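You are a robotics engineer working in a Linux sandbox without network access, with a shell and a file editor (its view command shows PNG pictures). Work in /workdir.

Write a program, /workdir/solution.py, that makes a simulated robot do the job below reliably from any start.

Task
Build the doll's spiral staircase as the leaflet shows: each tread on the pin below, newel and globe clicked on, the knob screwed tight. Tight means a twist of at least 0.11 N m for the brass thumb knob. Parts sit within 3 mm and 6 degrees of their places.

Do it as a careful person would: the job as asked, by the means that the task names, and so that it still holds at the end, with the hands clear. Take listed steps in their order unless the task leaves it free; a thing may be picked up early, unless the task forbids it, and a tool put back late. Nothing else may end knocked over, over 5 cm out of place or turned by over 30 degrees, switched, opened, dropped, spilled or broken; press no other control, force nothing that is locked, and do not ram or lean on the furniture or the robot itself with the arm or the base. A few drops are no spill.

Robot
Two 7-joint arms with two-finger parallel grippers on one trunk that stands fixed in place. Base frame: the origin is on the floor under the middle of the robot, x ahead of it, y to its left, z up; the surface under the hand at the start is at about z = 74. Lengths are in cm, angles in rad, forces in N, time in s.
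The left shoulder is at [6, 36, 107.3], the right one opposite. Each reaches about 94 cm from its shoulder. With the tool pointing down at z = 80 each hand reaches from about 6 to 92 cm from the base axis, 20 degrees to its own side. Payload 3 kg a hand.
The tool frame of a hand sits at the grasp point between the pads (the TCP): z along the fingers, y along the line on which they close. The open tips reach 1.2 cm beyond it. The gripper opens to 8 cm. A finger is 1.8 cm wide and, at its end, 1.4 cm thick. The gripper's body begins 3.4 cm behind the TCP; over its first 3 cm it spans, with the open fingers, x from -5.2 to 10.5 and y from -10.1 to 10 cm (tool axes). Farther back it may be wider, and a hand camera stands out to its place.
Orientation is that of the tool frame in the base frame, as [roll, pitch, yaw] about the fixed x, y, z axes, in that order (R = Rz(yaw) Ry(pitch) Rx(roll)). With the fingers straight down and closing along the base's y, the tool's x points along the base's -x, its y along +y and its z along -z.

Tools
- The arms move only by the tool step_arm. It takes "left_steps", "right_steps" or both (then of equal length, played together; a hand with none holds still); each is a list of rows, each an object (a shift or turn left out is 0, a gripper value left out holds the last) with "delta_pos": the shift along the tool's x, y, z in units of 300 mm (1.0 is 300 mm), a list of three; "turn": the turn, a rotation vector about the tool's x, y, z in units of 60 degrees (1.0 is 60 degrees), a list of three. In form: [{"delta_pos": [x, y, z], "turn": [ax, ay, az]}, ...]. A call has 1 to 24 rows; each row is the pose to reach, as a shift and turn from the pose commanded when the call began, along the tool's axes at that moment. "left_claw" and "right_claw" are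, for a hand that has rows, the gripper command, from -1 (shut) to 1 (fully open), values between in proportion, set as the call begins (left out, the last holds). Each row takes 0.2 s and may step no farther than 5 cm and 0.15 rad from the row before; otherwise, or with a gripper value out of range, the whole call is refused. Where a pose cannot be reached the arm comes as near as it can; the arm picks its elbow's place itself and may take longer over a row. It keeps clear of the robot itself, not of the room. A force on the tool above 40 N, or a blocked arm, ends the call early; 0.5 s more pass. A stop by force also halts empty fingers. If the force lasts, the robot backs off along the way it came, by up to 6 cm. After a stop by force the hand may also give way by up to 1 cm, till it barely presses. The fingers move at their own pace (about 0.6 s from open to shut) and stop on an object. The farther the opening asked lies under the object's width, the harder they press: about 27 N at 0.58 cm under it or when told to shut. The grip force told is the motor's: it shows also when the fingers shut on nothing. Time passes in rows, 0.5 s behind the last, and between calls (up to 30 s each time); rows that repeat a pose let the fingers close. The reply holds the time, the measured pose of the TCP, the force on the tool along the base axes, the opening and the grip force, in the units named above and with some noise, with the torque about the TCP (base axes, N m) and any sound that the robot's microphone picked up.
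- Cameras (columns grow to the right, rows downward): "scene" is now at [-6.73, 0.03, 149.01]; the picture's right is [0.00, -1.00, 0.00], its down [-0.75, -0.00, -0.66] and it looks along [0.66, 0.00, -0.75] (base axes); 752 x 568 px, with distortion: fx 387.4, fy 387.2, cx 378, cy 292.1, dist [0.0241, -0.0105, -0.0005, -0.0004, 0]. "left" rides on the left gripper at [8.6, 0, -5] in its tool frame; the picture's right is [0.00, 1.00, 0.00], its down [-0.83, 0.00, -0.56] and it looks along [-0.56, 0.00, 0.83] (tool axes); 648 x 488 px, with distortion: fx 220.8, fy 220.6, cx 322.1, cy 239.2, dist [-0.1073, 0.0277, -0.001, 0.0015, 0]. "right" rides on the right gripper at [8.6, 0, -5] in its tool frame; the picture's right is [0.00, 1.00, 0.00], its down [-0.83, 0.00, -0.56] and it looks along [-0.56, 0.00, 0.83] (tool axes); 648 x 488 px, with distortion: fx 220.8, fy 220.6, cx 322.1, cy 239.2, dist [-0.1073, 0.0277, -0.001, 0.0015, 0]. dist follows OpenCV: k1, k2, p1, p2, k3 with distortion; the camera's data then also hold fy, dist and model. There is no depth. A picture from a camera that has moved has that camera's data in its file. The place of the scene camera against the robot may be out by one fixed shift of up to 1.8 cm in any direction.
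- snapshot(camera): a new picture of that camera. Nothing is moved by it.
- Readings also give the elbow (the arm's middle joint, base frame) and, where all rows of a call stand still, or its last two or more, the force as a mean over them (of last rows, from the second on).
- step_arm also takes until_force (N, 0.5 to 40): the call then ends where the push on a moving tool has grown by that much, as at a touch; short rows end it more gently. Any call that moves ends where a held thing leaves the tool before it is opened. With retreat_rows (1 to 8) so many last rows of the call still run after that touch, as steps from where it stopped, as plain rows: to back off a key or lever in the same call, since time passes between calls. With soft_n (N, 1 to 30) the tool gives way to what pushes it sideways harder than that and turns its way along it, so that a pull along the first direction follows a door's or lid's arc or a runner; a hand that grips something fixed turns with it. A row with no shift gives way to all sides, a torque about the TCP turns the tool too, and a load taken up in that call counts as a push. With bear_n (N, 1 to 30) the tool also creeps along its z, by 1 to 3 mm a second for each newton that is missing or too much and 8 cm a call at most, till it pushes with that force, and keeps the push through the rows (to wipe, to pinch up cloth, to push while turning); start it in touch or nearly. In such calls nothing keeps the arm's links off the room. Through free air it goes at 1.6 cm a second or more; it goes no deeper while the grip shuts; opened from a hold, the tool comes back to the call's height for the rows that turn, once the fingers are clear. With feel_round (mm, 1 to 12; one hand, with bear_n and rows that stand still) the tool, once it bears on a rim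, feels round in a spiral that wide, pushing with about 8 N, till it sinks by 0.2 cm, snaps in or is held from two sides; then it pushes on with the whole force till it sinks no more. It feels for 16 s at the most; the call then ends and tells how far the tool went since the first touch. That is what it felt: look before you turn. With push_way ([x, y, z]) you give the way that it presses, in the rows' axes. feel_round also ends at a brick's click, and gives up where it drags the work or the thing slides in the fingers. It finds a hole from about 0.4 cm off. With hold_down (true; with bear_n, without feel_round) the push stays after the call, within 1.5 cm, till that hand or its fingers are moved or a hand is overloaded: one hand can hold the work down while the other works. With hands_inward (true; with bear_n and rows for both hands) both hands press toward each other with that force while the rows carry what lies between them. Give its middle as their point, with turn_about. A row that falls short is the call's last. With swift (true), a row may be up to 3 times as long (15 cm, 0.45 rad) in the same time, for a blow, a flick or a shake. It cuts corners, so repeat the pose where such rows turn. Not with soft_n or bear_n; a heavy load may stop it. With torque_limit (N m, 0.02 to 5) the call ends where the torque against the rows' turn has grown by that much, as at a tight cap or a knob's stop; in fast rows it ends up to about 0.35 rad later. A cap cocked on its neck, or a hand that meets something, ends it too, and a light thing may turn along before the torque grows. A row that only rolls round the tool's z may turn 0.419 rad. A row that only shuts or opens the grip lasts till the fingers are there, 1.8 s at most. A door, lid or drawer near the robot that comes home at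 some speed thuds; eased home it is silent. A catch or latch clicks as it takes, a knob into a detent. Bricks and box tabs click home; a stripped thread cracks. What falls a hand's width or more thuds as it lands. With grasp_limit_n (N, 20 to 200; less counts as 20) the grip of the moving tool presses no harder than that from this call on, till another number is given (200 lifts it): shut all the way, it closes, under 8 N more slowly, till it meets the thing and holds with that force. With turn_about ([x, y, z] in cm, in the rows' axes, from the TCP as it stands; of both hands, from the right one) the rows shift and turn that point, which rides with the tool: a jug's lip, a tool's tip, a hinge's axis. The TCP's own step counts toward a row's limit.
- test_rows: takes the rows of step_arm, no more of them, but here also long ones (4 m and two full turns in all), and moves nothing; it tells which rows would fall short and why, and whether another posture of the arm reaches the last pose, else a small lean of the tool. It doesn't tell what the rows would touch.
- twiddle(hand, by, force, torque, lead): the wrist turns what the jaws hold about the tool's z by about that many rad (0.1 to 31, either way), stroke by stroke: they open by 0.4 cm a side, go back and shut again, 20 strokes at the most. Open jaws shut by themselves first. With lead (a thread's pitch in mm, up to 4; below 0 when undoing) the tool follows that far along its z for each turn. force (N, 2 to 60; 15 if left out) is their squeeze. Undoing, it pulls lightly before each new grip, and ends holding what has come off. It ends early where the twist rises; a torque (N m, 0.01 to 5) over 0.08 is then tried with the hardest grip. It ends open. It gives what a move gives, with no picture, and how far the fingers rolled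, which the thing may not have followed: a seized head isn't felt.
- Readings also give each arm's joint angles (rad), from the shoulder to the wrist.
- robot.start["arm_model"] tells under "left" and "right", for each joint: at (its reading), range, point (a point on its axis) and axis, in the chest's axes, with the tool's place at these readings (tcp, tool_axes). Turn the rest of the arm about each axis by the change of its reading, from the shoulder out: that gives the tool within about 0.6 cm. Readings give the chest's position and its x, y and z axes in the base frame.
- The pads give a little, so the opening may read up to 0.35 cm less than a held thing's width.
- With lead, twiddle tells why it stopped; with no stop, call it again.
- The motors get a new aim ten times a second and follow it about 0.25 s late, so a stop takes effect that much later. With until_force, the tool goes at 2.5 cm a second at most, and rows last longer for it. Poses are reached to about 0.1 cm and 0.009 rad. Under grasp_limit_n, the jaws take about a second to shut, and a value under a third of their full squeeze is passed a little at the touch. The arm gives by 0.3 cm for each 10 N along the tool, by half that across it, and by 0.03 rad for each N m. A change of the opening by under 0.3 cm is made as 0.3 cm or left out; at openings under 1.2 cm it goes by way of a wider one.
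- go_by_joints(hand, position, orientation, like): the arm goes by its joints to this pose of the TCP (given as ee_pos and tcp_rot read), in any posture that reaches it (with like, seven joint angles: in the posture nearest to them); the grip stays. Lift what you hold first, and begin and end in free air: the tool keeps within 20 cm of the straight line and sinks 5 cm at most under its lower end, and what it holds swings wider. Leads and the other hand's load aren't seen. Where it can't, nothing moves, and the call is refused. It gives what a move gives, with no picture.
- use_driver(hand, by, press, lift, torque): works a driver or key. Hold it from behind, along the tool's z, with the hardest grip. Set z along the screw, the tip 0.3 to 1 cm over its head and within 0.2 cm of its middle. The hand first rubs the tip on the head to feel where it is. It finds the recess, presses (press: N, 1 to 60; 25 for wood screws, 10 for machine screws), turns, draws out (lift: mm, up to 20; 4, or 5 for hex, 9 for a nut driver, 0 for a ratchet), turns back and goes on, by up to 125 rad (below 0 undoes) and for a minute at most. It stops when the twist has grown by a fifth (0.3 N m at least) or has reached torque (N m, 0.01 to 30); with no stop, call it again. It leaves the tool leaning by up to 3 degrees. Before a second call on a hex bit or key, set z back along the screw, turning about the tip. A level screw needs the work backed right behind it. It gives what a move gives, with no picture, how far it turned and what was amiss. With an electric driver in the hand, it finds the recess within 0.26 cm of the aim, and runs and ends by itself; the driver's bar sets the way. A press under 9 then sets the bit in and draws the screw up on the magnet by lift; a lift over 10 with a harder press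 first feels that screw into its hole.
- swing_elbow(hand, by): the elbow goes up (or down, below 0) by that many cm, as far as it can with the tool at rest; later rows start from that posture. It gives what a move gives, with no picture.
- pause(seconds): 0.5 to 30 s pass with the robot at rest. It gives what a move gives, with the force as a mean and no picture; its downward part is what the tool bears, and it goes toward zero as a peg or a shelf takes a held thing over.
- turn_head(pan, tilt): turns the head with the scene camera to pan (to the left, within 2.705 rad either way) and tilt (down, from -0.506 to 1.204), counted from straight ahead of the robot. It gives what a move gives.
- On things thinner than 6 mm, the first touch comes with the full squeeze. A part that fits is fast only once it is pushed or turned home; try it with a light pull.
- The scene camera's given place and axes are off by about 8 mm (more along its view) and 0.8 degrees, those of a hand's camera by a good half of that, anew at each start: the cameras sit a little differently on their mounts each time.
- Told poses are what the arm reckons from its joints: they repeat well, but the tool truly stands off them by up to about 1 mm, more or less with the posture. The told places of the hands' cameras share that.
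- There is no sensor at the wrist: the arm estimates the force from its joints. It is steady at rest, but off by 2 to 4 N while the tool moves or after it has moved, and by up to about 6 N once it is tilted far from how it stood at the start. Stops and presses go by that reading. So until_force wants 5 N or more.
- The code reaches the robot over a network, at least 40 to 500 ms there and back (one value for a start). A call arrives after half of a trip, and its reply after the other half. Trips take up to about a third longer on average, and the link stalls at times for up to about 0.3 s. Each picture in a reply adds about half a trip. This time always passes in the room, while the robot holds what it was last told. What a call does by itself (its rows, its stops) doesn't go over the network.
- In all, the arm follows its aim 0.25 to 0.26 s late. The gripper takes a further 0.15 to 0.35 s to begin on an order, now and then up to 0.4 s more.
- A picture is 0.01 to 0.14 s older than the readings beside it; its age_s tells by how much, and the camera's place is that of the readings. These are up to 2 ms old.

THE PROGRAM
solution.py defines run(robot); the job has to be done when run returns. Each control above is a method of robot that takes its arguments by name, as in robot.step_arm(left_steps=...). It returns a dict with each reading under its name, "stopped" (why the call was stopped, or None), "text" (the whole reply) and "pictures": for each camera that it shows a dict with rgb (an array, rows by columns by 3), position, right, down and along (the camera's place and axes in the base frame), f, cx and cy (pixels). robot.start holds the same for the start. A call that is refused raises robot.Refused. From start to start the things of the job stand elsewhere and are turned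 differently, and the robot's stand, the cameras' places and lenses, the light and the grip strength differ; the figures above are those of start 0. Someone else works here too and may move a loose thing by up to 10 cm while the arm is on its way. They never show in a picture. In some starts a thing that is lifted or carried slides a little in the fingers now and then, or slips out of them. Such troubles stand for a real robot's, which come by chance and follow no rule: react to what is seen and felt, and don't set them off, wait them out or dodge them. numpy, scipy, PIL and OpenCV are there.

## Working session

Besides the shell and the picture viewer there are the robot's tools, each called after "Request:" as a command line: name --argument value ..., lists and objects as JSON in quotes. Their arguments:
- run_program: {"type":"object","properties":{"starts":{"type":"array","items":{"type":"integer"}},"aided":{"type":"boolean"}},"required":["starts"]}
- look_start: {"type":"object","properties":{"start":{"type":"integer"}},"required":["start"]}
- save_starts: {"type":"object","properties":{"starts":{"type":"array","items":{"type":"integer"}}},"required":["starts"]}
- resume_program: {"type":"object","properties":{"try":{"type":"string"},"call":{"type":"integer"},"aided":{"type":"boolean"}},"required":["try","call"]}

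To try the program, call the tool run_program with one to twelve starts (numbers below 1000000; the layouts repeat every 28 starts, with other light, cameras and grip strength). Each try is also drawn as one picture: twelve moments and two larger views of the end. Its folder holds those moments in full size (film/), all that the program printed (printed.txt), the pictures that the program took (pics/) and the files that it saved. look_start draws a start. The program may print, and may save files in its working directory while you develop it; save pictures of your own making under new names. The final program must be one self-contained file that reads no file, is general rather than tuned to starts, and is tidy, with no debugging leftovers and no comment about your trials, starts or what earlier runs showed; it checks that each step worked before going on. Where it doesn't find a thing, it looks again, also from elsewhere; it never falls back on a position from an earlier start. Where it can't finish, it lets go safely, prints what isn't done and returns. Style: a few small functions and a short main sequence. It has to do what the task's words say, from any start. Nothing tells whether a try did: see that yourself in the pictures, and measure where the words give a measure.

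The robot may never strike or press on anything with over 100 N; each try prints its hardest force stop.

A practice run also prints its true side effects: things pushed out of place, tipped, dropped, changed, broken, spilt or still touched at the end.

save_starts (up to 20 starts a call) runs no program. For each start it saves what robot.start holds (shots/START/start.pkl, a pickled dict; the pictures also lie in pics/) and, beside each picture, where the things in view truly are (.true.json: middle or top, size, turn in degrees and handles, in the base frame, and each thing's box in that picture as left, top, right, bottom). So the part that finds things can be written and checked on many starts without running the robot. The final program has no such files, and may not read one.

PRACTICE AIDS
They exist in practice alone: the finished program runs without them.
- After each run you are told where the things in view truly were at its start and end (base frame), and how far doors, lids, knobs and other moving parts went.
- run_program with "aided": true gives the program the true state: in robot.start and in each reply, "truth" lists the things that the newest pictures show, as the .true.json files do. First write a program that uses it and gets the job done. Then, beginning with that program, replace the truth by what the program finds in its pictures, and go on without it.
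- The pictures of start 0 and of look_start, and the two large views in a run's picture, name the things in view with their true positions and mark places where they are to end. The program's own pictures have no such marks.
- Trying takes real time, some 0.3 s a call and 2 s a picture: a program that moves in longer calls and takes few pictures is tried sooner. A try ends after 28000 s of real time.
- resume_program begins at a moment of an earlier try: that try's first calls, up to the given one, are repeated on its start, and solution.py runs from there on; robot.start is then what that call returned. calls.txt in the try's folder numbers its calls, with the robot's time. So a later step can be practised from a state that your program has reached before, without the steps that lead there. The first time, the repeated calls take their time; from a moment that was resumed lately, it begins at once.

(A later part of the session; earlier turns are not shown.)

```bash
cd /workdir; for r in 028_start31 028_start33 028_start35 028_start38 031_start63 031_start40 031_start51; do echo == $r; sed -n '/PLAN.* globe/,/PLAN.* tread/p' runs/$r/printed.txt | grep -v "SWING\|STOCK\|STATE" | cut -c1-150 | head -16; done
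```

```text
== 028_start31
PLAN c102 globe z6.3 right waist 0 score 1.46 from [43.7  6.8 74.9] lean 0 (2s)
[14] c112 refit globe at [43.75  6.87 74.94] [ 0.  -0.   0.1] d [ 0.06  0.03 -0.  ] [ 0. -0. -0.] q 0.30
[15] c114 refit globe at [43.75  6.86 74.95] [0.  0.  0.1] d [ 0.   -0.01  0.01] [ 0.  0. -0.] q 0.29
[16] c121 hold globe d [-0.   -0.01 -0.1 ] [-0. -0.  0.] q 0.50 w [-8.54, 5.43, 7.89, -0.0, -0.0, 15.0] g 1.54
[17] c121 look_at_guide newel at [47.71  9.59 76.39] [0. 0. 0.] d [ 0.02 -0.03  0.01] [ 0.  0. -0.] q 0.60
   STOP 124 step_arm stopped in row 10 (right
   STOP 125 step_arm stopped in row 2 (right hand): it sank and bears again, or is held from two sides; the commanded pose is now the measured one
   SOUND 125 ['heard: snap']
   FELT 125 ['the right tool went since the first touch: [0.08, 0.13, -0.16]'] [47.87  9.75 84.06] 1.52
[18] c126 hold globe d [-0.    0.03 -0.04] [-0.  0.  0.] q 0.45 w [-7.53, 2.73, 6.35, 0.1, -0.1, 14.7] g 1.52
PLAN c132 tread z0.0 right rail 55 score 2.40 from [38.8 -8.3 75. ] lean 0 (2s)
== 028_start33
PLAN c107 globe z6.3 right waist 0 score 2.04 from [ 58.1 -17.4  75. ] lean 0 (0s)
[12] c113 refit globe at [ 58.15 -17.37  74.99] [ 0.  -0.   0.3] d [ 0.03 -0.01  0.02] [0. 0. 0.] q 0.35
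[13] c115 refit globe at [ 58.15 -17.37  75.  ] [ 0.  -0.   0.3] d [-0.  0.  0.] [ 0. -0.  0.] q 0.32
[14] c122 hold globe d [ 0.   -0.04 -0.02] [0. 0. 0.] q 0.56 w [-6.97, -0.36, 7.82, -0.2, -0.2, -165.0] g 1.55
[15] c122 look_at_guide newel at [62.77 -0.37 76.43] [0. 0. 0.] d [ 0.09 -0.02  0.01] [0. 0. 0.] q 0.40
   STOP 125 step_arm stopped in row 9 (right 
   FELT 126 ['the right tool went since the first touch: [-0.1, -0.1, -0.08]'] [62.73 -0.43 84.2 ] 1.52
[16] c127 hold globe d [ 0.   -0.02 -0.06] [-0.  0. -0.] q 0.43 w [-7.69, 2.49, 6.38, 0.1, -0.1, -165.0] g 1.52
   STOP 128 step_arm stopped in row 2 (right hand): it sank and bears again, or is held from two sides; the commanded pose is now the measured one
   SOUND 128 ['heard: snap']
   FELT 128 ['the right tool went since the first touch: [0.05, 0.08, -0.11]'] [62.77 -0.36 84.1 ] 1.52
[17] c129 hold globe d [ 0.   -0.01  0.01] [-0.  0.  0.] q 0.46 w [-7.66, 2.54, 6.27, -0.4, 0.3, -165.4] g 1.52
PLAN c135 tread z0.0 right rail 55 score 2.39 from [ 55.9 -30.4  75. ] lean 0 (2s)
== 028_start35
PLAN c97 globe z6.3 left waist 0 score 2.00 from [55.1 -7.4 74.9] lean 0 (1s)
[12] c106 refit globe at [55.03 -7.42 74.9 ] [ 0.   0.  -0.4] d [-0.05 -0.    0.02] [ 0.  0. -0.] q 0.36
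[13] c108 refit globe at [55.02 -7.43 74.93] [ 0.   0.  -0.4] d [-0.01 -0.01  0.03] [0. 0. 0.] q 0.33
[14] c115 hold globe d [0.   0.04 0.03] [ 0. -0. -0.] q 0.61 w [-10.6, 1.84, 7.76, 0.2, 0.1, 105.0] g 1.56
[15] c115 look_at_guide newel at [67.69  4.54 76.32] [-0. -0.  0.] d [-0.   -0.03 -0.  ] [-0. -0.  0.] q 0.39
   STOP 118 step_arm stopped in row 11 (left 
   STOP 119 step_arm stopped in row 2 (left hand): it sank and bears again, or is held from two sides; the commanded pose is now the measured one
   SOUND 119 ['heard: snap']
   FELT 119 ['the left tool went since the first touch: [-0.1, 0.05, -0.11]'] [67.61  4.58 84.07] 1.53
[16] c120 hold globe d [ 0.    0.   -0.01] [-0. -0.  0.] q 0.48 w [-7.75, 2.57, 6.26, -0.8, -1.3, 105.3] g 1.53
PLAN c126 tread z0.0 right rail 55 score 2.34 from [ 62.6 -18.1  75. ] lean 0 (2s)
== 028_start38
PLAN c101 globe z6.3 right waist 0 score 2.05 from [48.1  9.6 75. ] lean 0 (7s)
[12] c110 refit globe at [47.98  9.52 74.94] [0.  0.  0.1] d [-0.09 -0.06 -0.01] [0. 0. 0.] q 0.29
[13] c112 refit globe at [47.99  9.49 74.94] [0.  0.  0.1] d [ 0.01 -0.02 -0.  ] [0. 0. 0.] q 0.27
   TROUBLE c112 the globe is not where it should be
the globe is not where it should be; looking again
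PLAN c161 globe z6.3 STOPOVER knob right waist 0 score 1.47 from [38.3 32.8 74.6] lean 37 (4s)
[14] c171 refit knob at [38.22 32.84 74.6 ] [-10.4 -33.8 149.8] d [-0.09  0.08 -0.  ] [2.9 0.9 2. ] q 0.67
[15] c173 refit knob at [38.2  32.86 74.63] [-10.5 -33.5 150.9] d [-0.02  0.02  0.03] [-0.5  0.4  0.6] q 0.64
[16] c179 hold knob d [-0.   -0.03  0.05] [-0.  0. -0.] q 0.45 w [-15.45, -0.05, 0.59, -0.1, -0.0, -149.9] g 2.36
   STOP 180 step_arm stopped in row 14 (right
[17] c185 refit knob at [45.16  2.1  75.06] [  -0.    0. -150.] d [0.14 0.07 0.08] [-0.  0.  0.] q 0.51
PLAN c185 globe z6.3 left waist 0 score 2.02 from [48.1  9.6 75. ] lean 0 (7s)
[18] c192 refit globe at [48.11  9.57 74.97] [-0.  -0.  -0.2] d [0.04 0.01 0.01] [-0.  0. -0.] q 0.34
[19] c194 refit globe at [48.12  9.56 74.96] [-0.  -0.  -0.2] d [ 0.01 -0.01 -0.01] [-0. -0. -0.] q 0.31
[20] c202 hold globe d [ 0.   -0.03 -0.01] [ 0. -0. -0.] q 0.60 w [-8.5, -0.36, 7.78, -0.1, -0.1, 165.0] g 1.55
[21] c202 look_at_guide newel at [52.83  4.64 76.36] [0. 0. 0.] d [ 0.03  0.01 -0.02] [ 0.  0. -0.] q 0.42
== 031_start63
PLAN c106 globe z6.3 left waist 0 score 2.02 from [55.2 -7.4 74.9] lean 0 (2s)
[12] c111 refit globe at [55.19 -7.36 74.94] [-0.   0.   0.1] d [ 0.03 -0.01  0.  ] [-0. -0.  0.] q 0.01
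   TROUBLE c111 the globe is not where it should be
the globe is not where it should be; looking again
PLAN c152 globe z6.3 left waist 0 score 2.00 from [61.4 -8.8 74.9] lean 0 (1s)
[13] c159 refit globe at [61.36 -8.78 74.93] [-0.  -0.   0.1] d [-0.06 -0.01 -0.01] [-0.  0.  0.] q 0.34
[14] c161 refit globe at [61.36 -8.77 74.92] [-0.   0.   0.1] d [-0.    0.   -0.01] [-0.  0. -0.] q 0.31
[15] c168 hold globe d [ 0.   -0.   -0.08] [-0. -0.  0.] q 0.59 w [-9.23, -0.02, 7.94, -0.1, -0.1, 149.9] g 1.56
[16] c168 look_at_guide newel at [67.76  4.63 76.37] [0. 0. 0.] d [-0.01  0.02 -0.01] [ 0.  0. -0.] q 0.39
   STOP 171 step_arm stopped in row 7 (left h
   STOP 172 step_arm stopped in row 2 (left hand): it sank and bears again, or is held from two sides; the commanded pose is now the measured one
   SOUND 172 ['heard: snap']
   FELT 172 ['the left tool went since the first touch: [-0.13, 0.11, -0.7]'] [67.77  4.64 84.37] 1.56
[17] c173 hold globe d [ 0.    0.01 -0.01] [-0.  0. -0.] q 0.48 w [-7.77, 2.65, 6.31, -0.4, -0.5, 150.0] g 1.56
PLAN c179 tread z0.0 right rail 55 score 2.33 from [ 62.7 -18.1  75. ] lean 0 (3s)
== 031_start40
PLAN c131 globe z6.3 right waist 0 score 2.02 from [ 53. -13.  74.] lean 0 (2s)
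[16] c137 refit globe at [ 52.86 -13.05  74.01] [-0.   0.  -0.1] d [-0.09 -0.03 -0.04] [0. 0. 0.] q 0.45
[17] c139 refit globe at [ 52.86 -13.06  74.  ] [ 0.   0.  -0.1] d [-0.   -0.01 -0.01] [0. 0. 0.] q 0.39
[18] c148 hold globe d [ 0.   -0.01 -0.  ] [-0.  0. -0.] q 0.51 w [-8.51, -0.36, 7.79, -0.3, -0.1, 165.2] g 1.49
[19] c148 look_at_guide newel at [67.74 -5.39 76.39] [-0.  -0.   0.1] d [-0.06 -0.03 -0.01] [-0. -0. -0.] q 0.44
   FELT 152 ['the right tool went since the first touch: [-0.19, -0.15, 0.01]'] [67.61 -5.51 84.17] 1.49
[20] c153 hold globe d [ 0.    0.01 -0.01] [-0. -0.  0.] q 0.40 w [-7.9, 2.46, 6.35, 0.1, -0.4, 165.2] g 1.49
   FELT 154 ['the right tool went since the first touch: [0.4, 0.18, -0.02]'] [67.99 -5.37 84.15] 1.49
[21] c155 hold globe d [ 0.    0.02 -0.  ] [-0.  0. -0.] q 0.40 w [-7.53, 2.6, 6.33, -0.6, 0.3, 164.9] g 1.49
[22] c157 hold globe d [0.   0.   0.02] [-0.  0.  0.] q 0.50 w [-7.22, 2.49, 7.15, -0.6, 0.1, 164.8] g 1.49
   FELT 160 ['the right tool went since the first touch: [-0.1, -0.01, 0.0]'] [67.67 -5.4  84.15] 1.49
[23] c161 hold globe d [ 0.    0.01 -0.  ] [-0.  0. -0.] q 0.41 w [-7.84, 2.6, 6.31, 0.2, 0.0, 164.8] g 1.49
   FELT 162 ['the right tool went since the first touch: [-0.22, -0.14, 0.0]'] [67.47 -5.53 84.16] 1.49
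[24] c163 hold globe d [ 0.   -0.01 -0.01] [-0.  0. -0.] q 0.41 w [-8.04, 2.47, 6.33, 0.5, -0.1, 164.6] g 1.49
[25] c165 hold globe d [ 0.   -0.   -0.01] [-0.  0. -0.] q 0.51 w [-8.17, 2.33, 7.06, 0.4, 0.2, 164.6] g 1.49
   STOP 167 step_arm stopped in row 8 (right 
== 031_start51
PLAN c92 globe z6.3 right waist 0 score 2.02 from [42.  -8.9 75. ] lean 0 (2s)
[12] c99 refit globe at [41.98 -8.93 74.96] [-0.  -0.  -0.6] d [-0.02 -0.02 -0.02] [ 0. -0.  0.] q 0.30
[13] c101 refit globe at [41.98 -8.92 74.94] [-0.  -0.  -0.6] d [-0.    0.01 -0.02] [-0. -0.  0.] q 0.28
[14] c110 hold globe d [ 0.    0.01 -0.02] [0. 0. 0.] q 0.64 w [-8.45, -0.27, 7.88, -0.1, 0.0, 164.7] g 1.51
[15] c110 look_at_guide newel at [47.66  4.59 76.43] [-0. -0. -0.] d [-0.03  0.01  0.02] [-0. -0. -0.] q 0.41
   STOP 113 step_arm stopped in row 11 (right
   FELT 114 ['the right tool went since the first touch: [0.06, -0.37, -0.01]'] [47.79  4.29 84.24] 1.51
[16] c115 hold globe d [ 0.   -0.    0.02] [ 0. -0.  0.] q 0.51 w [-7.61, 2.33, 6.33, 0.8, -0.3, 164.7] g 1.51
   FELT 116 ['the right tool went since the first touch: [-0.37, 0.13, -0.03]'] [47.42  4.43 84.19] 1.5
[17] c117 hold globe d [ 0.    0.   -0.04] [-0.  0.  0.] q 0.53 w [-7.97, 2.46, 6.32, 0.4, -0.8, 164.0] g 1.5
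[18] c119 hold globe d [ 0. -0.  0.] [0. 0. 0.] q 0.58 w [-8.14, 2.34, 6.93, 0.1, -0.4, 164.1] g 1.5
   STOP 121 step_arm stopped in row 7 (right 
   STOP 122 step_arm stopped in row 2 (right hand): it sank and bears again, or is held from two sides; the commanded pose is now the measured one
   SOUND 122 ['heard: snap']
   FELT 122 ['the right tool went since the first touch: [-0.22, -0.25, -0.68]'] [47.51  4.45 84.09] 1.5
[19] c123 hold globe d [ 0.   -0.01 -0.01] [-0.  0. -0.] q 0.53 w [-7.89, 2.47, 6.23, 0.4, -0.4, 165.2] g 1.5
```

```bash
cd /workdir; for r in 031_start58 031_start42; do echo == $r; sed -n '/PLAN.* globe/,$p' runs/$r/printed.txt | grep -v "SWING\|STOCK\|STATE\|looking again" | cut -c1-150 | head -42; done
```

```text
== 031_start58
PLAN c126 globe z6.3 right waist 0 score 1.83 from [43.  11.1 74. ] lean 0 (1s)
[16] c133 refit globe at [43.   11.1  73.99] [-0.  0. -1.] d [-0.04 -0.03 -0.01] [-0.  0.  0.] q 0.48
[17] c137 refit globe at [42.99 11.06 74.02] [-0. -0. -1.] d [-0.01 -0.04  0.03] [-0. -0. -0.] q 0.41
[18] c148 hold globe d [ 0.   -0.04 -0.08] [-0.  0. -0.] q 0.50 w [-8.55, -0.31, 7.78, 0.1, 0.1, 164.4] g 1.62
[19] c148 look_at_guide newel at [57.75  4.63 76.37] [ 0. -0.  0.] d [-0.01 -0.    0.03] [ 0. -0.  0.] q 0.41
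   STOP 151 step_arm stopped in row 7 (right 
   STOP 152 step_arm stopped in row 2 (right hand): it sank and bears again, or is held from two sides; the commanded pose is now the measured one
   FELT 152 ['the right tool went since the first touch: [-0.71, 0.71, -0.88]'] [57.05  5.41 83.8 ] 1.53
[20] c153 hold globe d [-0.    0.02 -0.43] [-0. -0.  0.] q 0.45 w [-8.4, 3.31, 6.47, -2.9, -1.0, 164.3] g 1.53
   TROUBLE c156 the globe does not click on
[21] c166 hold globe d [-0.    0.   -0.04] [0. 0. 0.] q 0.25 w [-15.56, 0.01, 0.64, 0.2, 0.1, 45.5] g 1.53
   STOP 167 step_arm stopped in row 14 (right
[22] c172 refit globe at [49.88  1.83 74.97] [-0. -0. 45.] d [-0.09 -0.2   0.03] [-0. -0. -0.] q 0.32
PLAN c222 globe z6.3 left waist 0 score 2.07 from [49.9  1.9 74.9] lean 0 (1s)
[23] c228 refit globe at [49.93  1.9  74.93] [-0.   0.   0.8] d [0.01 0.03 0.01] [-0. -0. -0.] q 0.30
[24] c230 refit globe at [49.93  1.9  74.94] [-0.   0.   0.8] d [ 0.01 -0.    0.01] [-0.  0. -0.] q 0.30
[25] c237 hold globe d [0. 0. 0.] [0. 0. 0.] q 0.07 w [-8.5, -0.33, 7.76, 0.2, -0.2, 165.0] g 1.62
   TROUBLE c237 the globe does not show in the fingers
[26] c243 hold globe d [0. 0. 0.] [0. 0. 0.] q 0.05 w [-15.53, -0.05, 0.49, -0.0, 0.0, 45.1] g 1.62
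   STOP 244 step_arm stopped in row 12 (left 
[27] c249 refit globe at [49.85  1.94 74.94] [-0. -0. 45.] d [-0.13 -0.09  0.  ] [-0. -0.  0.] q 0.09
   TROUBLE c249 the globe is not where it should be
PLAN c296 globe z6.3 left waist 0 score 2.03 from [49.9  1.3 74.9] lean 0 (1s)
[28] c302 refit globe at [49.99  1.36 74.92] [ 0.  -0.   0.2] d [0.05 0.03 0.01] [-0. -0. -0.] q 0.39
[29] c306 refit globe at [49.98  1.38 74.94] [ 0.  -0.   0.2] d [-0.01  0.01  0.02] [ 0. -0.  0.] q 0.37
   STOP 309 step_arm stopped in row 3 (left h
   TROUBLE c309 the globe does not come up freely
[30] c313 hold globe d [-0.   -0.05 -0.06] [-0. -0.  0.] q 0.47 w [-15.62, 0.04, 0.58, 0.0, 0.0, 44.9] g 1.6
   STOP 314 step_arm stopped in row 13 (left 
[31] c319 refit globe at [50.1   1.85 74.93] [ 0. -0. 45.] d [ 0.12 -0.19 -0.01] [ 0. -0.  0.] q 0.39
PLAN c364 globe z6.3 right waist 0 score 2.02 from [50.2  1.8 74.9] lean 0 (1s)
[32] c369 refit globe at [50.1   1.83 74.91] [ 0.  -0.  -0.2] d [-0.08 -0.01  0.01] [ 0. -0.  0.] q 0.33
[33] c371 refit globe at [50.11  1.82 74.94] [ 0.  -0.  -0.2] d [ 0.01 -0.01  0.02] [ 0. -0.  0.] q 0.31
[34] c378 hold globe d [-0.    0.    0.03] [-0.  0.  0.] q 0.63 w [-8.52, -0.31, 7.75, -0.0, 0.3, 164.9] g 1.55
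[35] c378 look_at_guide newel at [57.93  4.74 76.35] [0. 0. 0.] d [0.17 0.11 0.02] [ 0.  0. -0.] q 0.42
   FELT 382 ['the right tool went since the first touch: [0.07, -0.38, -0.02]'] [58.04  4.38 84.42] 1.57
[36] c383 hold globe d [ 0.   -0.01 -0.02] [-0. -0.  0.] q 0.44 w [-7.42, 2.37, 6.35, 0.4, -0.1, 165.3] g 1.57
   FELT 384 ['the right tool went since the first touch: [-0.54, -0.52, -0.04]'] [57.51  3.85 84.38] 1.57
[37] c385 hold globe d [ 0.   -0.   -0.02] [ 0. -0. -0.] q 0.50 w [-7.95, 1.82, 6.33, -0.3, -0.1, 164.9] g 1.57
[38] c387 hold globe d [ 0. -0.  0.] [-0.  0. -0.] q 0.56 w [-8.1, 1.76, 6.91, -0.5, 0.1, 165.0] g 1.57
   STOP 389 step_arm stopped in row 11 (right
   FELT 390 ['the right tool went since the first touch: [-0.04, 0.74, -0.01]'] [57.96  5.62 84.48] 1.54
== 031_start42
PLAN c304 globe z6.3 right waist -15 score 1.55 from [ 69.  -39.3  74.9] lean 0 (6s)
[34] c313 refit globe at [ 68.95 -39.35  74.93] [-0.  -0.  -0.2] d [-0.02 -0.05  0.01] [ 0. -0.  0.] q 0.28
   TROUBLE c313 the globe is not where it should be
PLAN c357 globe z6.3 right waist 15 score 1.55 from [ 69.  -39.3  74.9] lean 0 (6s)
[35] c362 refit globe at [ 68.97 -39.34  74.93] [ 0.  -0.   0.1] d [-0.05 -0.02  0.01] [ 0. -0.  0.] q 0.33
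[36] c364 refit globe at [ 68.98 -39.32  74.9 ] [ 0.  -0.   0.1] d [ 0.01  0.02 -0.03] [ 0. -0.  0.] q 0.31
[37] c375 hold globe d [-0.01 -0.03  0.02] [-0.  0. -0.] q 0.40 w [-8.56, 5.54, 7.74, -0.1, -0.3, 15.1] g 1.5
[38] c375 look_at_guide newel at [67.64 -0.45 76.34] [ 0.  0. -0.] d [-0.07 -0.01 -0.02] [ 0.  0. -0.] q 0.63
   FELT 379 ['the right tool went since the first touch: [-0.09, -0.48, -0.03]'] [67.32 -0.99 84.46] 1.5
[39] c380 hold globe d [ 0.    0.01 -0.01] [-0.  0. -0.] q 0.43 w [-7.84, 2.16, 6.33, 0.6, -0.4, 14.3] g 1.5
   FELT 381 ['the right tool went since the first touch: [-0.55, -0.22, 0.0]'] [66.79 -1.24 84.45] 1.5
[40] c382 hold globe d [ 0.   -0.02 -0.01] [-0.  0.  0.] q 0.36 w [-8.37, 1.86, 6.33, -1.0, -0.2, 10.2] g 1.5
[41] c384 hold globe d [-0.   -0.01  0.01] [-0. -0. -0.] q 0.35 w [-8.57, 1.97, 7.01, -1.1, 0.2, 10.2] g 1.5
   STOP 387 step_arm stopped in row 2 (right hand): it sank and bears again, or is held from two sides; the commanded pose is now the measured one
   FELT 387 ['the right tool went since the first touch: [0.56, 0.08, -0.65]'] [67.96 -0.46 83.95] 1.5
[42] c388 hold globe d [ 0.01  0.04 -0.03] [-0.  0.  0.] q 0.32 w [-7.18, 2.66, 5.85, -0.5, -1.0, 15.6] g 1.5
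   TROUBLE c391 the globe does not click on
[43] c396 hold globe d [-0.   -0.02  0.  ] [-0.  0. -0.] q 0.30 w [-15.61, 0.2, 0.76, -0.1, -0.0, 0.1] g 1.5
   STOP 397 step_arm stopped in row 15 (right
[44] c402 refit globe at [59.76 -3.02 74.96] [-0.  0. -0.] d [-0.17  0.02  0.01] [-0.  0. -0.] q 0.03
   TROUBLE c402 the globe is not where it should be
PLAN c444 globe z6.3 STOPOVER knob right waist 30 score 1.60 from [53.  12.4 74.7] lean 42 (3s)
[45] c452 refit knob at [52.9  12.42 74.79] [ 48.7   4.  -98. ] d [-0.11  0.05  0.09] [6.8 2.5 1.8] q 0.43
[46] c454 refit knob at [52.87 12.39 74.69] [ 45.1   5.1 -97. ] d [-0.03 -0.03 -0.1 ] [-3.5  0.5  1. ] q 0.41
[47] c459 hold knob d [-0.12  0.06  0.21] [-0. -0. -0.] q 0.29 w [-15.48, 5.97, 0.33, 0.0, -0.2, -14.9] g 2.43
   STOP 460 step_arm stopped in row 12 (right
[48] c465 refit knob at [59.82  2.89 74.96] [ -0.   0. -15.] d [-0.11 -0.08  0.  ] [-0.  0. -0.] q 0.08
   TROUBLE c465 the knob is not where it should be
PLAN c510 globe z6.3 STOPOVER knob left waist 45 score 1.50 from [57.5  3.  75.9] lean 60 (10s)
[49] c519 refit knob at [57.54  3.03 75.87] [-15.8  57.1  -4.2] d [0.02 0.03 0.02] [-1.5 -1.3  0.3] q 0.55
[50] c521 refit knob at [57.58  3.04 75.9 ] [-15.7  53.9  -0.3] d [0.04 0.01 0.03] [ 1.7 -2.8  1.3] q 0.65
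[51] c529 hold knob d [-0.04  0.01  0.04] [-0.  0. -0.] q 0.59 w [-15.54, 11.95, 0.52, 0.0, 0.0, 44.7] g 2.27
   STOP 530 step_arm stopped in row 9 (left h
[52] c535 refit knob at [60.08  8.99 74.96] [ 0. -0. 45.] d [ 0.15  0.03 -0.  ] [ 0. -0. -0.] q 0.02
   TROUBLE c535 the knob is not where it should be
PLAN c577 globe z6.3 right waist 0 score 2.03 from [61.2 -4.  74.9] lean 0 (2s)
[53] c582 refit globe at [61.13 -4.04 74.94] [ 0.  -0.   0.5] d [-0.07 -0.03 -0.  ] [ 0.  0. -0.] q 0.29
   TROUBLE c582 the globe is not where it should be
PLAN c624 globe z6.3 left waist 0 score 2.03 from [61.2 -4.  74.9] lean 0 (5s)
[54] c631 refit globe at [61.22 -3.98 74.98] [ 0.  -0.   0.8] d [0.   0.02 0.04] [-0.  0.  0.] q 0.38
[55] c633 refit globe at [61.23 -3.97 75.01] [-0.  -0.   0.8] d [0.   0.01 0.03] [-0. -0.  0.] q 0.31
   TROUBLE c633 the globe is not where it should be
```

```bash
cd /workdir; wc -l src/*.py dev/*.py; cat src/p1_geometry.py src/p2_view.py
```

```text
    94 src/p1_geometry.py
    73 src/p2_view.py
   100 src/p3_floor.py
   108 src/p4_models.py
   136 src/p5_fit.py
   183 src/p6_arm.py
   217 src/p7_room.py
   203 src/p7s_search.py
   216 src/p8_plan.py
   331 src/p9_hands.py
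    55 dev/base.py
     8 dev/build.py
    21 dev/cal0.py
    40 dev/cal1.py
    20 dev/cases.py
    11 dev/crop.py
    58 dev/data.py
    59 dev/devhooks.py
    12 dev/jn.py
    86 dev/kin.py
    42 dev/main.py
    18 dev/meas.py
    12 dev/mont.py
    28 dev/notes.py
     6 dev/sol.py
  1709 dev/sol_028.py
  1766 dev/sol_031.py
    12 dev/st.py
     9 dev/t1.py
    32 dev/t9.py
    13 dev/treadpar.py
    42 dev/tune.py
    42 dev/x1.py
    32 dev/x2.py
    23 dev/x3.py
    33 dev/x_exp.py
    31 dev/x_survey.py
  5881 total
"""Builds the doll's spiral staircase in the order of its leaflet.

Lengths are in cm. A pose is a 4 x 4 matrix in the robot's base frame. The
chequered floor calibrates the hand cameras; every part is then found by fitting
a model of its outline to pictures, on the table, in the hand and in its place.
"""
import contextlib
import copy
import itertools

import cv2
import numpy as np
from scipy.optimize import least_squares
from scipy.spatial import ConvexHull, cKDTree
from scipy.spatial.transform import Rotation

UP = np.array([0.0, 0.0, 1.0])
HANDS = ("left", "right")


class Trouble(Exception):
    """A step did not work out."""


# ---------------------------------------------------------------- geometry

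def unit(v):
    v = np.asarray(v, float)
    return v / np.maximum(np.linalg.norm(v, axis=-1, keepdims=True), 1e-12)


def pose(at=(0, 0, 0), axes=np.eye(3)):
    matrix = np.eye(4)
    matrix[:3, :3], matrix[:3, 3] = axes, at
    return matrix


def turn(vector):
    return Rotation.from_rotvec(vector).as_matrix()


def turn_vector(axes):
    return Rotation.from_matrix(axes).as_rotvec()


def about(axis, degrees):
    """The pose that turns about the x, y or z axis."""
    return pose(axes=turn(np.radians(degrees) * np.eye(3)["xyz".index(axis)]))


def shift(x=0.0, y=0.0, z=0.0):
    return pose((x, y, z))


def inverse(matrix):
    return pose(-matrix[:3, :3].T @ matrix[:3, 3], matrix[:3, :3].T)


def carry(matrix, points):
    return np.asarray(points, float) @ matrix[:3, :3].T + matrix[:3, 3]


def polar(radius, degrees, z=0.0):
    angle = np.radians(degrees)
    return np.stack(np.broadcast_arrays(radius * np.cos(angle), radius * np.sin(angle), z), -1)


def heading(matrix):
    return np.degrees(np.arctan2(matrix[1, 0], matrix[0, 0]))


def lean(matrix):
    return np.degrees(np.arccos(np.clip(matrix[2, 2], -1, 1)))


def wrap(degrees):
    return (degrees + 180) % 360 - 180


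def apart(a, b):
    """Distance and angle (degrees) between two poses."""
    angle = np.linalg.norm(turn_vector(a[:3, :3].T @ b[:3, :3]))
    return np.linalg.norm(a[:3, 3] - b[:3, 3]), np.degrees(angle)


def moved(matrix, by):
    return pose(matrix[:3, 3] + by, matrix[:3, :3])


def tool(at, facing, tilt=0.0):
    """A tool pointing down, its camera toward `facing` and raised by `tilt` degrees."""
    return pose(at) @ about("z", facing) @ about("y", -tilt) @ about("x", 180)


# ---------------------------------------------------------------- pictures

CAMERA = np.array([8.6, 0, -5])


class View:
    """A picture, its camera and the pose of the hand that took it."""

    def __init__(self, picture, hand=None, tool_pose=None, opening=8.0):
        self.rgb = np.asarray(picture["rgb"], np.float32)
        self.hand, self.tool, self.opening = hand, tool_pose, opening
        self.focus = np.array([picture["f"], picture.get("fy", picture["f"])])
        self.centre = np.array([picture["cx"], picture["cy"]])
        self.dist = np.array(picture.get("dist", np.zeros(5)), float)
        u, _, vt = np.linalg.svd(np.c_[picture["right"], picture["down"], picture["along"]])
        self.told = self.camera = pose(carry(tool_pose, CAMERA) if hand else picture["position"], u @ vt)

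    def correct(self, mount):
        """Applies the error of the camera's mount: a shift and a turn."""
        self.camera = self.told @ pose(mount[:3], turn(mount[3:]))
        return self

    def balance(self, cast):
        """Takes the camera's colour cast out of a lightly smoothed copy."""
        self.smooth = cv2.GaussianBlur(self.rgb / np.float32(cast), (0, 0), 0.6)
        return self

    def from_tool(self, frame=np.eye(4)):
        """The same view in a frame that rides on its tool, where a held part stands still."""
        view = copy.copy(self)
        view.camera, view.tool = inverse(self.tool @ frame) @ self.camera, inverse(frame)
        return view

    @property
    def eye(self):
        return self.camera[:3, 3]

    def project(self, points):
        local = (np.asarray(points, float) - self.eye) @ self.camera[:3, :3]
        depth = np.maximum(local[..., 2], 0.3)
        x, y = np.clip(local[..., 0] / depth, -3, 3), np.clip(local[..., 1] / depth, -3, 3)
        k1, k2, p1, p2, k3 = self.dist
        r = x * x + y * y
        gain = 1 + r * (k1 + r * (k2 + r * k3))
        bent = (x * gain + 2 * p1 * x * y + p2 * (r + 2 * x * x),
                y * gain + 2 * p2 * x * y + p1 * (r + 2 * y * y))
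        return np.stack(bent, -1) * self.focus + self.centre

    def rays(self, pixels):
        flat = ((np.asarray(pixels, float) - self.centre) / self.focus).reshape(-1, 1, 2)
        xy = cv2.undistortPointsIter(flat, np.eye(3), self.dist, None, None, (3, 30, 1e-9))
        return unit(np.c_[xy[:, 0], np.ones(len(xy))] @ self.camera[:3, :3].T)

    def on_level(self, pixels, z):
        rays = self.rays(pixels)
        return self.eye + rays * (z - self.eye[2]) / np.minimum(rays[:, 2:], -1e-3)

    def inside(self, pixels, margin=0):
        size = np.array(self.rgb.shape[1::-1]) - 1
        return np.all((pixels >= margin) & (pixels <= size - margin), -1)


def sample(image, pixels):
    """Values of an image at a 2-d array of places; 0 outside it."""
    return cv2.remap(image, pixels.astype(np.float32), None, cv2.INTER_LINEAR)


def plan_view(view, image, frame, half, step):
    """An image laid flat on the x-y plane of a frame; rows run along its x."""
    x, y = np.meshgrid(*(np.arange(-h, h + step / 2, step) for h in half), indexing="ij")
    return sample(image, view.project(carry(frame, np.stack([x, y, 0 * x], -1))))
```

```bash
cd /workdir; cat src/p9_hands.py
```

```text
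# ---------------------------------------------------------------- handling a part

# What to try where a part catches: shifts at the tip of its guide, turns at the pin of the tread below.
SHIFTS = [np.eye(4)] * 2 + [pose(at) for radius in (0.1, 0.2) for at in polar(radius, np.arange(0, 360, 90))]
TURNS = (0, 0, -1.5, 1.5, -3, 3)
# Ways in which a part may have turned between the pads.
SLIPS = [about(axis, angle) for axis in "xz" for angle in (-6, 6)] + [
    about("y", angle) for angle in (0, -6, 6, -14, 14, -24, 24, -36, 36, -50, 50)]
SMALL = (GLOBE, COLLAR, KNOB)
TIGHT, LEAD = 0.16, 0.1


def refit(views, thing):
    """Updates the pose of a part at rest, which the last view must still show; gives the change."""
    tilt = 0.2 if lean(thing.pose) > 1 else FIXED if thing.model.round else 0.04
    at, _ = fit(views, thing.model, thing.pose, ((0.4, 0.4, 0.1), (tilt, tilt, max(tilt, 0.15 * (not thing.model.round)))))
    if fit(views[-1:], thing.model, at, (0.05, 0.01), (2,))[1] < GOOD_FIT:
        raise Trouble(f"the {thing.model.name} is not where it should be")
    change, thing.pose = at @ inverse(thing.pose), at
    return change


def measure_hold(arm, views=None):
    """Updates the pose of the held part in the tool's frame, and tells if the pictures show it."""
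    views, model = [view.from_tool(arm.held) for view in views or [arm.view()]], arm.load.model
    pivot = pose(model.middle, arm.held[:3, :3].T) if model in SMALL else inverse(arm.held)
    slips, give = (SLIPS[4:], (FIXED, 0.15, FIXED)) if model.round else (SLIPS, 0.15)
    found = [fit(views, model, np.eye(4), (0.45, 0.005), WIDE)]
    found += [fit(views, model, pivot @ slip @ inverse(pivot), (0.45, give), WIDE) for slip in slips]
    # The larger a turn in the fingers, the more clearly it has to show.
    change, quality = max(found, key=lambda entry: entry[1] - min(0.005 * apart(entry[0], np.eye(4))[1], 0.12))
    # One camera hardly tells how far off a small part is, so only a clear slide counts.
    if model in SMALL and abs(carry(change, model.middle)[0]) < 0.35 and lean(change) < 9:
        change, quality = fit(views, model, np.eye(4), ((0.01, 0.1, 0.4), 0.005), WIDE)
    if quality > 0.2:
        arm.held = arm.held @ change
    return quality > 0.2


def side_look(room, arm, thing, facing):
    """A picture of a part from as nearly square to a direction as the hand can get."""
    for height, angle, side in itertools.product((6, 9), (90, 65, 115, 45), (1, -1)):
        goal = tool(thing.middle + height * UP, facing + side * angle)
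        if np.min(room.margins(arm, [goal], arm.opening)) > 1 and room.reach(arm, goal):
            return [arm.view()]
    return []


def take(room, plan):
    """Picks a part up, after looks at it from above and from close by."""
    arm, thing, grasp, start = plan.arm, plan.thing, plan.grasp, plan.start
    room.park(arm.other)
    arm.wide = grasp.opening
    arm.grip(arm.wide)
    views = side_look(room, arm, thing, heading(start @ grasp.pose)) if thing.model.round else []
    for height in (LOOK_HEIGHT, 3.0):
        room.travel(arm, backed(start @ grasp.pose, height))
        views.append(arm.view())
        start = refit(views, thing) @ start
    if arm.glide(start @ grasp.pose, 0.6, until_force=9)["stopped"]:
        raise Trouble(f"the fingers met something on the way to the {thing.model.name}")
    held = inverse(arm.pose) @ start
    arm.grip(0)
    if not max(grasp.width - 0.6, EMPTY) < arm.opening < grasp.width + 0.4:
        raise Trouble(f"the fingers missed the {thing.model.name}")
    arm.load, arm.held = thing, held
    lift(room, arm)


def lift(room, arm):
    """Raises the held part off whatever it stands or is threaded on."""
    height = max(3.0, room.threaded(arm.pose @ arm.held) + 1.5)
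    if arm.glide(moved(arm.pose, height * UP), 0.8, until_force=15)["stopped"]:
        raise Trouble(f"the {arm.load.model.name} does not come up freely")


def let_go(arm):
    """Opens the fingers, draws them back and finds where the part has come to rest."""
    thing, start, views = arm.load, arm.pose, []
    thing.pose, arm.load = start @ arm.held, None
    arm.grip(arm.wide)
    for height in (3.0, LOOK_HEIGHT):
        arm.glide(backed(start, height), 1.0)
        views.append(arm.view())
    return views


def look_at_guide(room, arm, place, target):
    """Measures the hold and the guide in the same pictures, from either side; gives the target corrected."""
    views = []
    for side in (-1, 1):
        offsets = ([polar(3, side * angle, place.rise + 0.8) for angle in (90, 45, 135)] if place.model.round else
                   [polar(3.7, 22 + side * angle, place.rise - 1.5) for angle in (54, 90, 120)])
        stands = [arm.to_hold(target @ pose(offset)) for offset in offsets]
        gaps, spare = room.margins(arm, stands, arm.opening)
        if any(room.reach(arm, stand) for stand in itertools.compress(stands, (gaps > 0.5) & (spare > 0.5))):
            views.append(arm.view())
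    if not views:
        room.travel(arm, arm.to_hold(target, place.rise + 3))
        views.append(arm.view())
    if not measure_hold(arm, views):
        raise Trouble(f"the {place.model.name} does not show in the fingers")
    guide = place.guide
    at, quality = fit(views, guide.model, guide.pose, ((0.3, 0.3, 0.05) if len(views) > 1 else 0.05, FIXED))
    return moved(target, (at - guide.pose)[:3, 3] * [1, 1, 0] * (quality > GOOD_FIT))


def lower(arm, target, top, bottom, nudges):
    """Lowers the held part from one height over its target to another; where it catches, tries beside that."""
    for nudge in nudges:
        if not arm.glide(arm.to_hold(target @ nudge, top), 0.6, until_force=8)["stopped"]:
            arm.glide(arm.to_hold(target @ nudge, bottom - 0.15), 0.25, until_force=6)
        measure_hold(arm)
        if arm.height_over(target) < bottom + 0.33:
            return
        arm.glide(moved(arm.pose, 1.2 * UP), 0.6)
        measure_hold(arm)
    raise Trouble(f"the {arm.load.model.name} does not go down into its place")


def pin_bearing(room, place):
    """How far round from a tread's seat the pin below stands, since each tread tips a little in its play."""
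    stairs = [thing.pose for thing in room.things if thing.placed and thing.model is TREAD]
    if not stairs:
        return 0.0
    x, y, _ = (inverse(place.pose) @ max(stairs, key=lambda at: at[2, 3]))[:3, :3] @ (BOSS + RISE * UP)
    return np.clip(np.degrees(np.arctan2(y, x)), -3, 3)


def press(arm, force, rows=2, **options):
    """Bears straight down with the held part."""
    return arm.follow([arm.pose] * rows, bear_n=force, push_way=(-arm.pose[2, :3]).tolist(), **options)


def feel_in(arm, target, rise, force=8):
    """Lowers a small held part onto a guide that stands `rise` high, and feels round until it has sunk."""
    for _ in range(3):
        if not arm.glide(arm.to_hold(target, rise + 0.5), 0.6, until_force=8)["stopped"]:
            arm.glide(arm.to_hold(target, -0.15), 0.25, until_force=6)
        for _ in range(2):
            sank = "sank" in (press(arm, force, feel_round=5)["stopped"] or "")
            measure_hold(arm)
            if "snap" in arm.heard or sank and arm.height_over(target) < min(rise, 0.45):
                return
        arm.glide(moved(arm.pose, 1.2 * UP), 0.6)
        measure_hold(arm)
    raise Trouble(f"the {arm.load.model.name} does not find its way on")


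def click(arm):
    """Pushes the held part straight down until it snaps on."""
    for force in (15, 26, 30):
        if "snap" not in arm.heard:
            press(arm, force, 8)
    if "snap" not in arm.heard:
        raise Trouble(f"the {arm.load.model.name} does not click on")


def start_thread(arm, target, rise):
    """Sets the held knob on the rod and turns it until a light pull no longer lifts it."""
    for attempt in range(3):
        feel_in(arm, target @ about("z", 50 * attempt), rise)
        knob = arm.pose @ arm.held
        arm.follow([arm.to_hold(knob @ about("z", -angle)) for angle in range(8, 65 + 50 * attempt, 8)])
        if arm.glide(moved(arm.pose, 0.7 * UP), 0.15, until_force=7)["stopped"]:
            return
    raise Trouble("the knob does not take to its thread")


def thread_on(room, arm, place, target):
    """Slides a held tread down the rod and onto the pin of the one below."""
    lower(arm, target, place.rise + 0.5, place.rise - 1.7, SHIFTS)
    bearing = pin_bearing(room, place)
    lower(arm, target, 1.3, 0, [about("z", bearing + angle) for angle in TURNS])
    arm.glide(arm.to_hold(target), 0.25, until_force=6)


def put(room, plan):
    """Brings the held part down its guide into its place, makes it fast if it is of that kind, and lets go."""
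    arm, thing, place, model = plan.arm, plan.thing, plan.place, plan.thing.model
    target, top = look_at_guide(room, arm, place, plan.target), place.rise + 0.5
    way = [arm.to_hold(target, height) for height in np.linspace(0, top, 8)]
    if np.min(room.margins(arm, way, arm.wide, with_load=False)) < 0.1:
        raise Trouble(f"the {model.name} sits too far askew in the fingers")
    room.travel(arm, arm.to_hold(target, top + 0.7))
    arm.heard = ""
    if model is KNOB:
        start_thread(arm, target, place.rise)
    elif model in SMALL:
        feel_in(arm, target, place.rise, 20 if model in CLICKING else 8)
    elif model.round:
        lower(arm, target, top, 0, SHIFTS)
    else:
        thread_on(room, arm, place, target)
    if model in CLICKING:
        click(arm)
    thing.placed = model in FASTENED
    views = let_go(arm)
    thing.pose = moved(target, max((thing.pose - target)[2, 3], 0) * UP)
    if not thing.placed:
        refit(views, thing)
    if not place.is_filled():
        raise Trouble(f"the {model.name} does not sit right")


def set_down(room, arm, targets):
    """Stands the held part at the first of some targets on the mat that the hand can get to."""
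    for target in targets:
        roomy = np.min(room.margins(arm, [arm.to_hold(target, 0.5)], arm.wide, with_load=False)) > 0.2
        if roomy and room.reach(arm, arm.to_hold(target, 2.0)):
            measure_hold(arm)
            arm.glide(arm.to_hold(target, -0.3), 0.25, until_force=6)
            thing, views = arm.load, let_go(arm)
            thing.pose = target
            refit(views, thing)
            return
    raise Trouble(f"no room to set the {arm.load.model.name} down")


def screw_tight(room):
    """Turns the knob down its thread until the twist has risen to the tight mark."""
    knob, grasp = next(thing for thing in room.things if thing.model is KNOB), GRASPS[KNOB][0]
    over = pose(knob.pose[:3, 3] + 2 * UP) @ about("z", 180) @ grasp.pose
    arm = max(room.arms, key=lambda arm: min(room.margins(arm, [over], grasp.opening)[1][0], 4) - room.is_parked(arm))
    room.park(arm.other)
    arm.wide = grasp.opening
    arm.grip(arm.wide)
    # The wrist starts from the middle of its range.
    room.travel(arm, over @ about("z", arm.side * np.degrees(arm.postures(over)[0, 6] - arm.limits[6].mean())))
    for _ in range(6):
        at = pose(knob.pose[:3, 3]) @ about("z", heading(arm.pose)) @ grasp.pose
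        if arm.glide(at, 0.6, until_force=9)["stopped"]:
            raise Trouble("the fingers met something on the way to the knob")
        reply = arm.call("twiddle", hand=arm.hand, by=13, torque=TIGHT, lead=10 * LEAD)
        knob.pose = moved(knob.pose, -LEAD * float(reply.get("fingers rolled", 0)) / (2 * np.pi) * UP)
        if reply["stopped"]:
            break
    arm.grip(arm.wide)
    arm.glide(moved(arm.pose, 3 * UP), 1.0)
    knob.pose, _ = fit([arm.view()], KNOB, knob.pose, ((0.03, 0.03, 0.5), FIXED))
    if "torque asked" not in (reply["stopped"] or "") or room.threaded(knob.pose) < 0.55:
        raise Trouble("the knob is not screwed down tight")


# ---------------------------------------------------------------- the job

def places(room):
    """The leaflet's steps, in its order."""
    ring, pin, rod = (room.on_floor(foot) for foot in (RING_FOOT, NEWEL_FOOT, ROD_FOOT))
    tip = Thing(ROD_TIP, rod @ shift(z=ROD_LENGTH))
    yield Place(room, TOPIARY, ring, Thing(RING, ring), lambda grasp: abs(grasp.tilt) <= 75)
    yield Place(room, NEWEL, pin, Thing(PIN, pin), lambda grasp: abs(grasp.tilt) <= 30)
    yield Place(room, GLOBE, pin @ shift(z=6.3), Thing(NEWEL, pin), lambda grasp: abs(grasp.tilt) <= 30)
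    for step, model in enumerate([TREAD] * 11 + [LANDING]):
        seat = rod @ shift(z=RISE * step) @ about("z", 180 + STEP_TURN * step)
        yield Place(room, model, seat, tip, lambda grasp: grasp.kind == "rail")
    yield Place(room, COLLAR, rod @ shift(z=12 * RISE), tip)
    yield Place(room, KNOB, rod @ shift(z=ROD_LENGTH - 0.25), tip, lambda grasp: grasp.tilt == 0)


def free_hand(room, arm):
    """Gets a hand empty and clear, setting down what it still holds."""
    with contextlib.suppress(Trouble):
        arm.follow([arm.pose])
        if arm.load:
            lift(room, arm)
            set_down(room, arm, standing_places(room, arm.load.model, 12))
    if arm.load:
        arm.glide(moved(arm.pose, (TABLE_Z - arm.pose[2, 3]) * UP), 0.5, until_force=6)
        let_go(arm)
    if room.margins(arm, [arm.pose], arm.opening)[0][0] < 1:
        arm.grip(max(arm.opening, arm.wide))
        arm.glide(backed(arm.pose, 5), 1.0)


def fill(room, place):
    """Does one step of the leaflet, starting afresh from a look round whenever something goes wrong."""
    in_doubt, room.setbacks = False, []
    for _ in range(16):
        plan = None
        try:
            if in_doubt:
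                for arm in room.arms:
                    free_hand(room, arm)
                take_stock(room, place)
                in_doubt = False
            if place.is_filled():
                return
            plan = choose(room, place)
            take(room, plan)
            if plan.place is place:
                return put(room, plan)
            set_down(room, plan.arm, [plan.target, *standing_places(room, plan.thing.model, 12)])
        except Trouble as trouble:
            print(f"{trouble}; looking again")
            in_doubt = True
            room.setbacks.append(plan and (plan.arm, plan.grasp))
            if len(room.setbacks) > 6:
                break
    raise Trouble(f"the {place.model.name} could not be put in its place")


def tighten(room):
    for _ in range(3):
        try:
            return screw_tight(room)
        except Trouble as trouble:
            print(f"{trouble}; trying again")
            for arm in room.arms:
                free_hand(room, arm)
    raise Trouble("the knob could not be screwed tight")


def run(robot):
    room = Room(robot)
    try:
        get_bearings(room)
        steps = list(places(room))
        room.finished = [Thing(place.model, place.pose) for place in steps]
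        for place in steps:
            fill(room, place)
        tighten(room)
        print("The staircase stands and its knob is tight.")
    except Trouble as trouble:
        missing = {model.name: count - sum(thing.placed and thing.model is model for thing in room.things)
                   for model, count in KIT.items()}
        print(f"Not done: {trouble}. The knob is not tight; not in place:", {k: n for k, n in missing.items() if n})
    for arm in room.arms if room.floor is not None else ():
        with contextlib.suppress(Trouble):
            free_hand(room, arm)
            room.park(arm)
```

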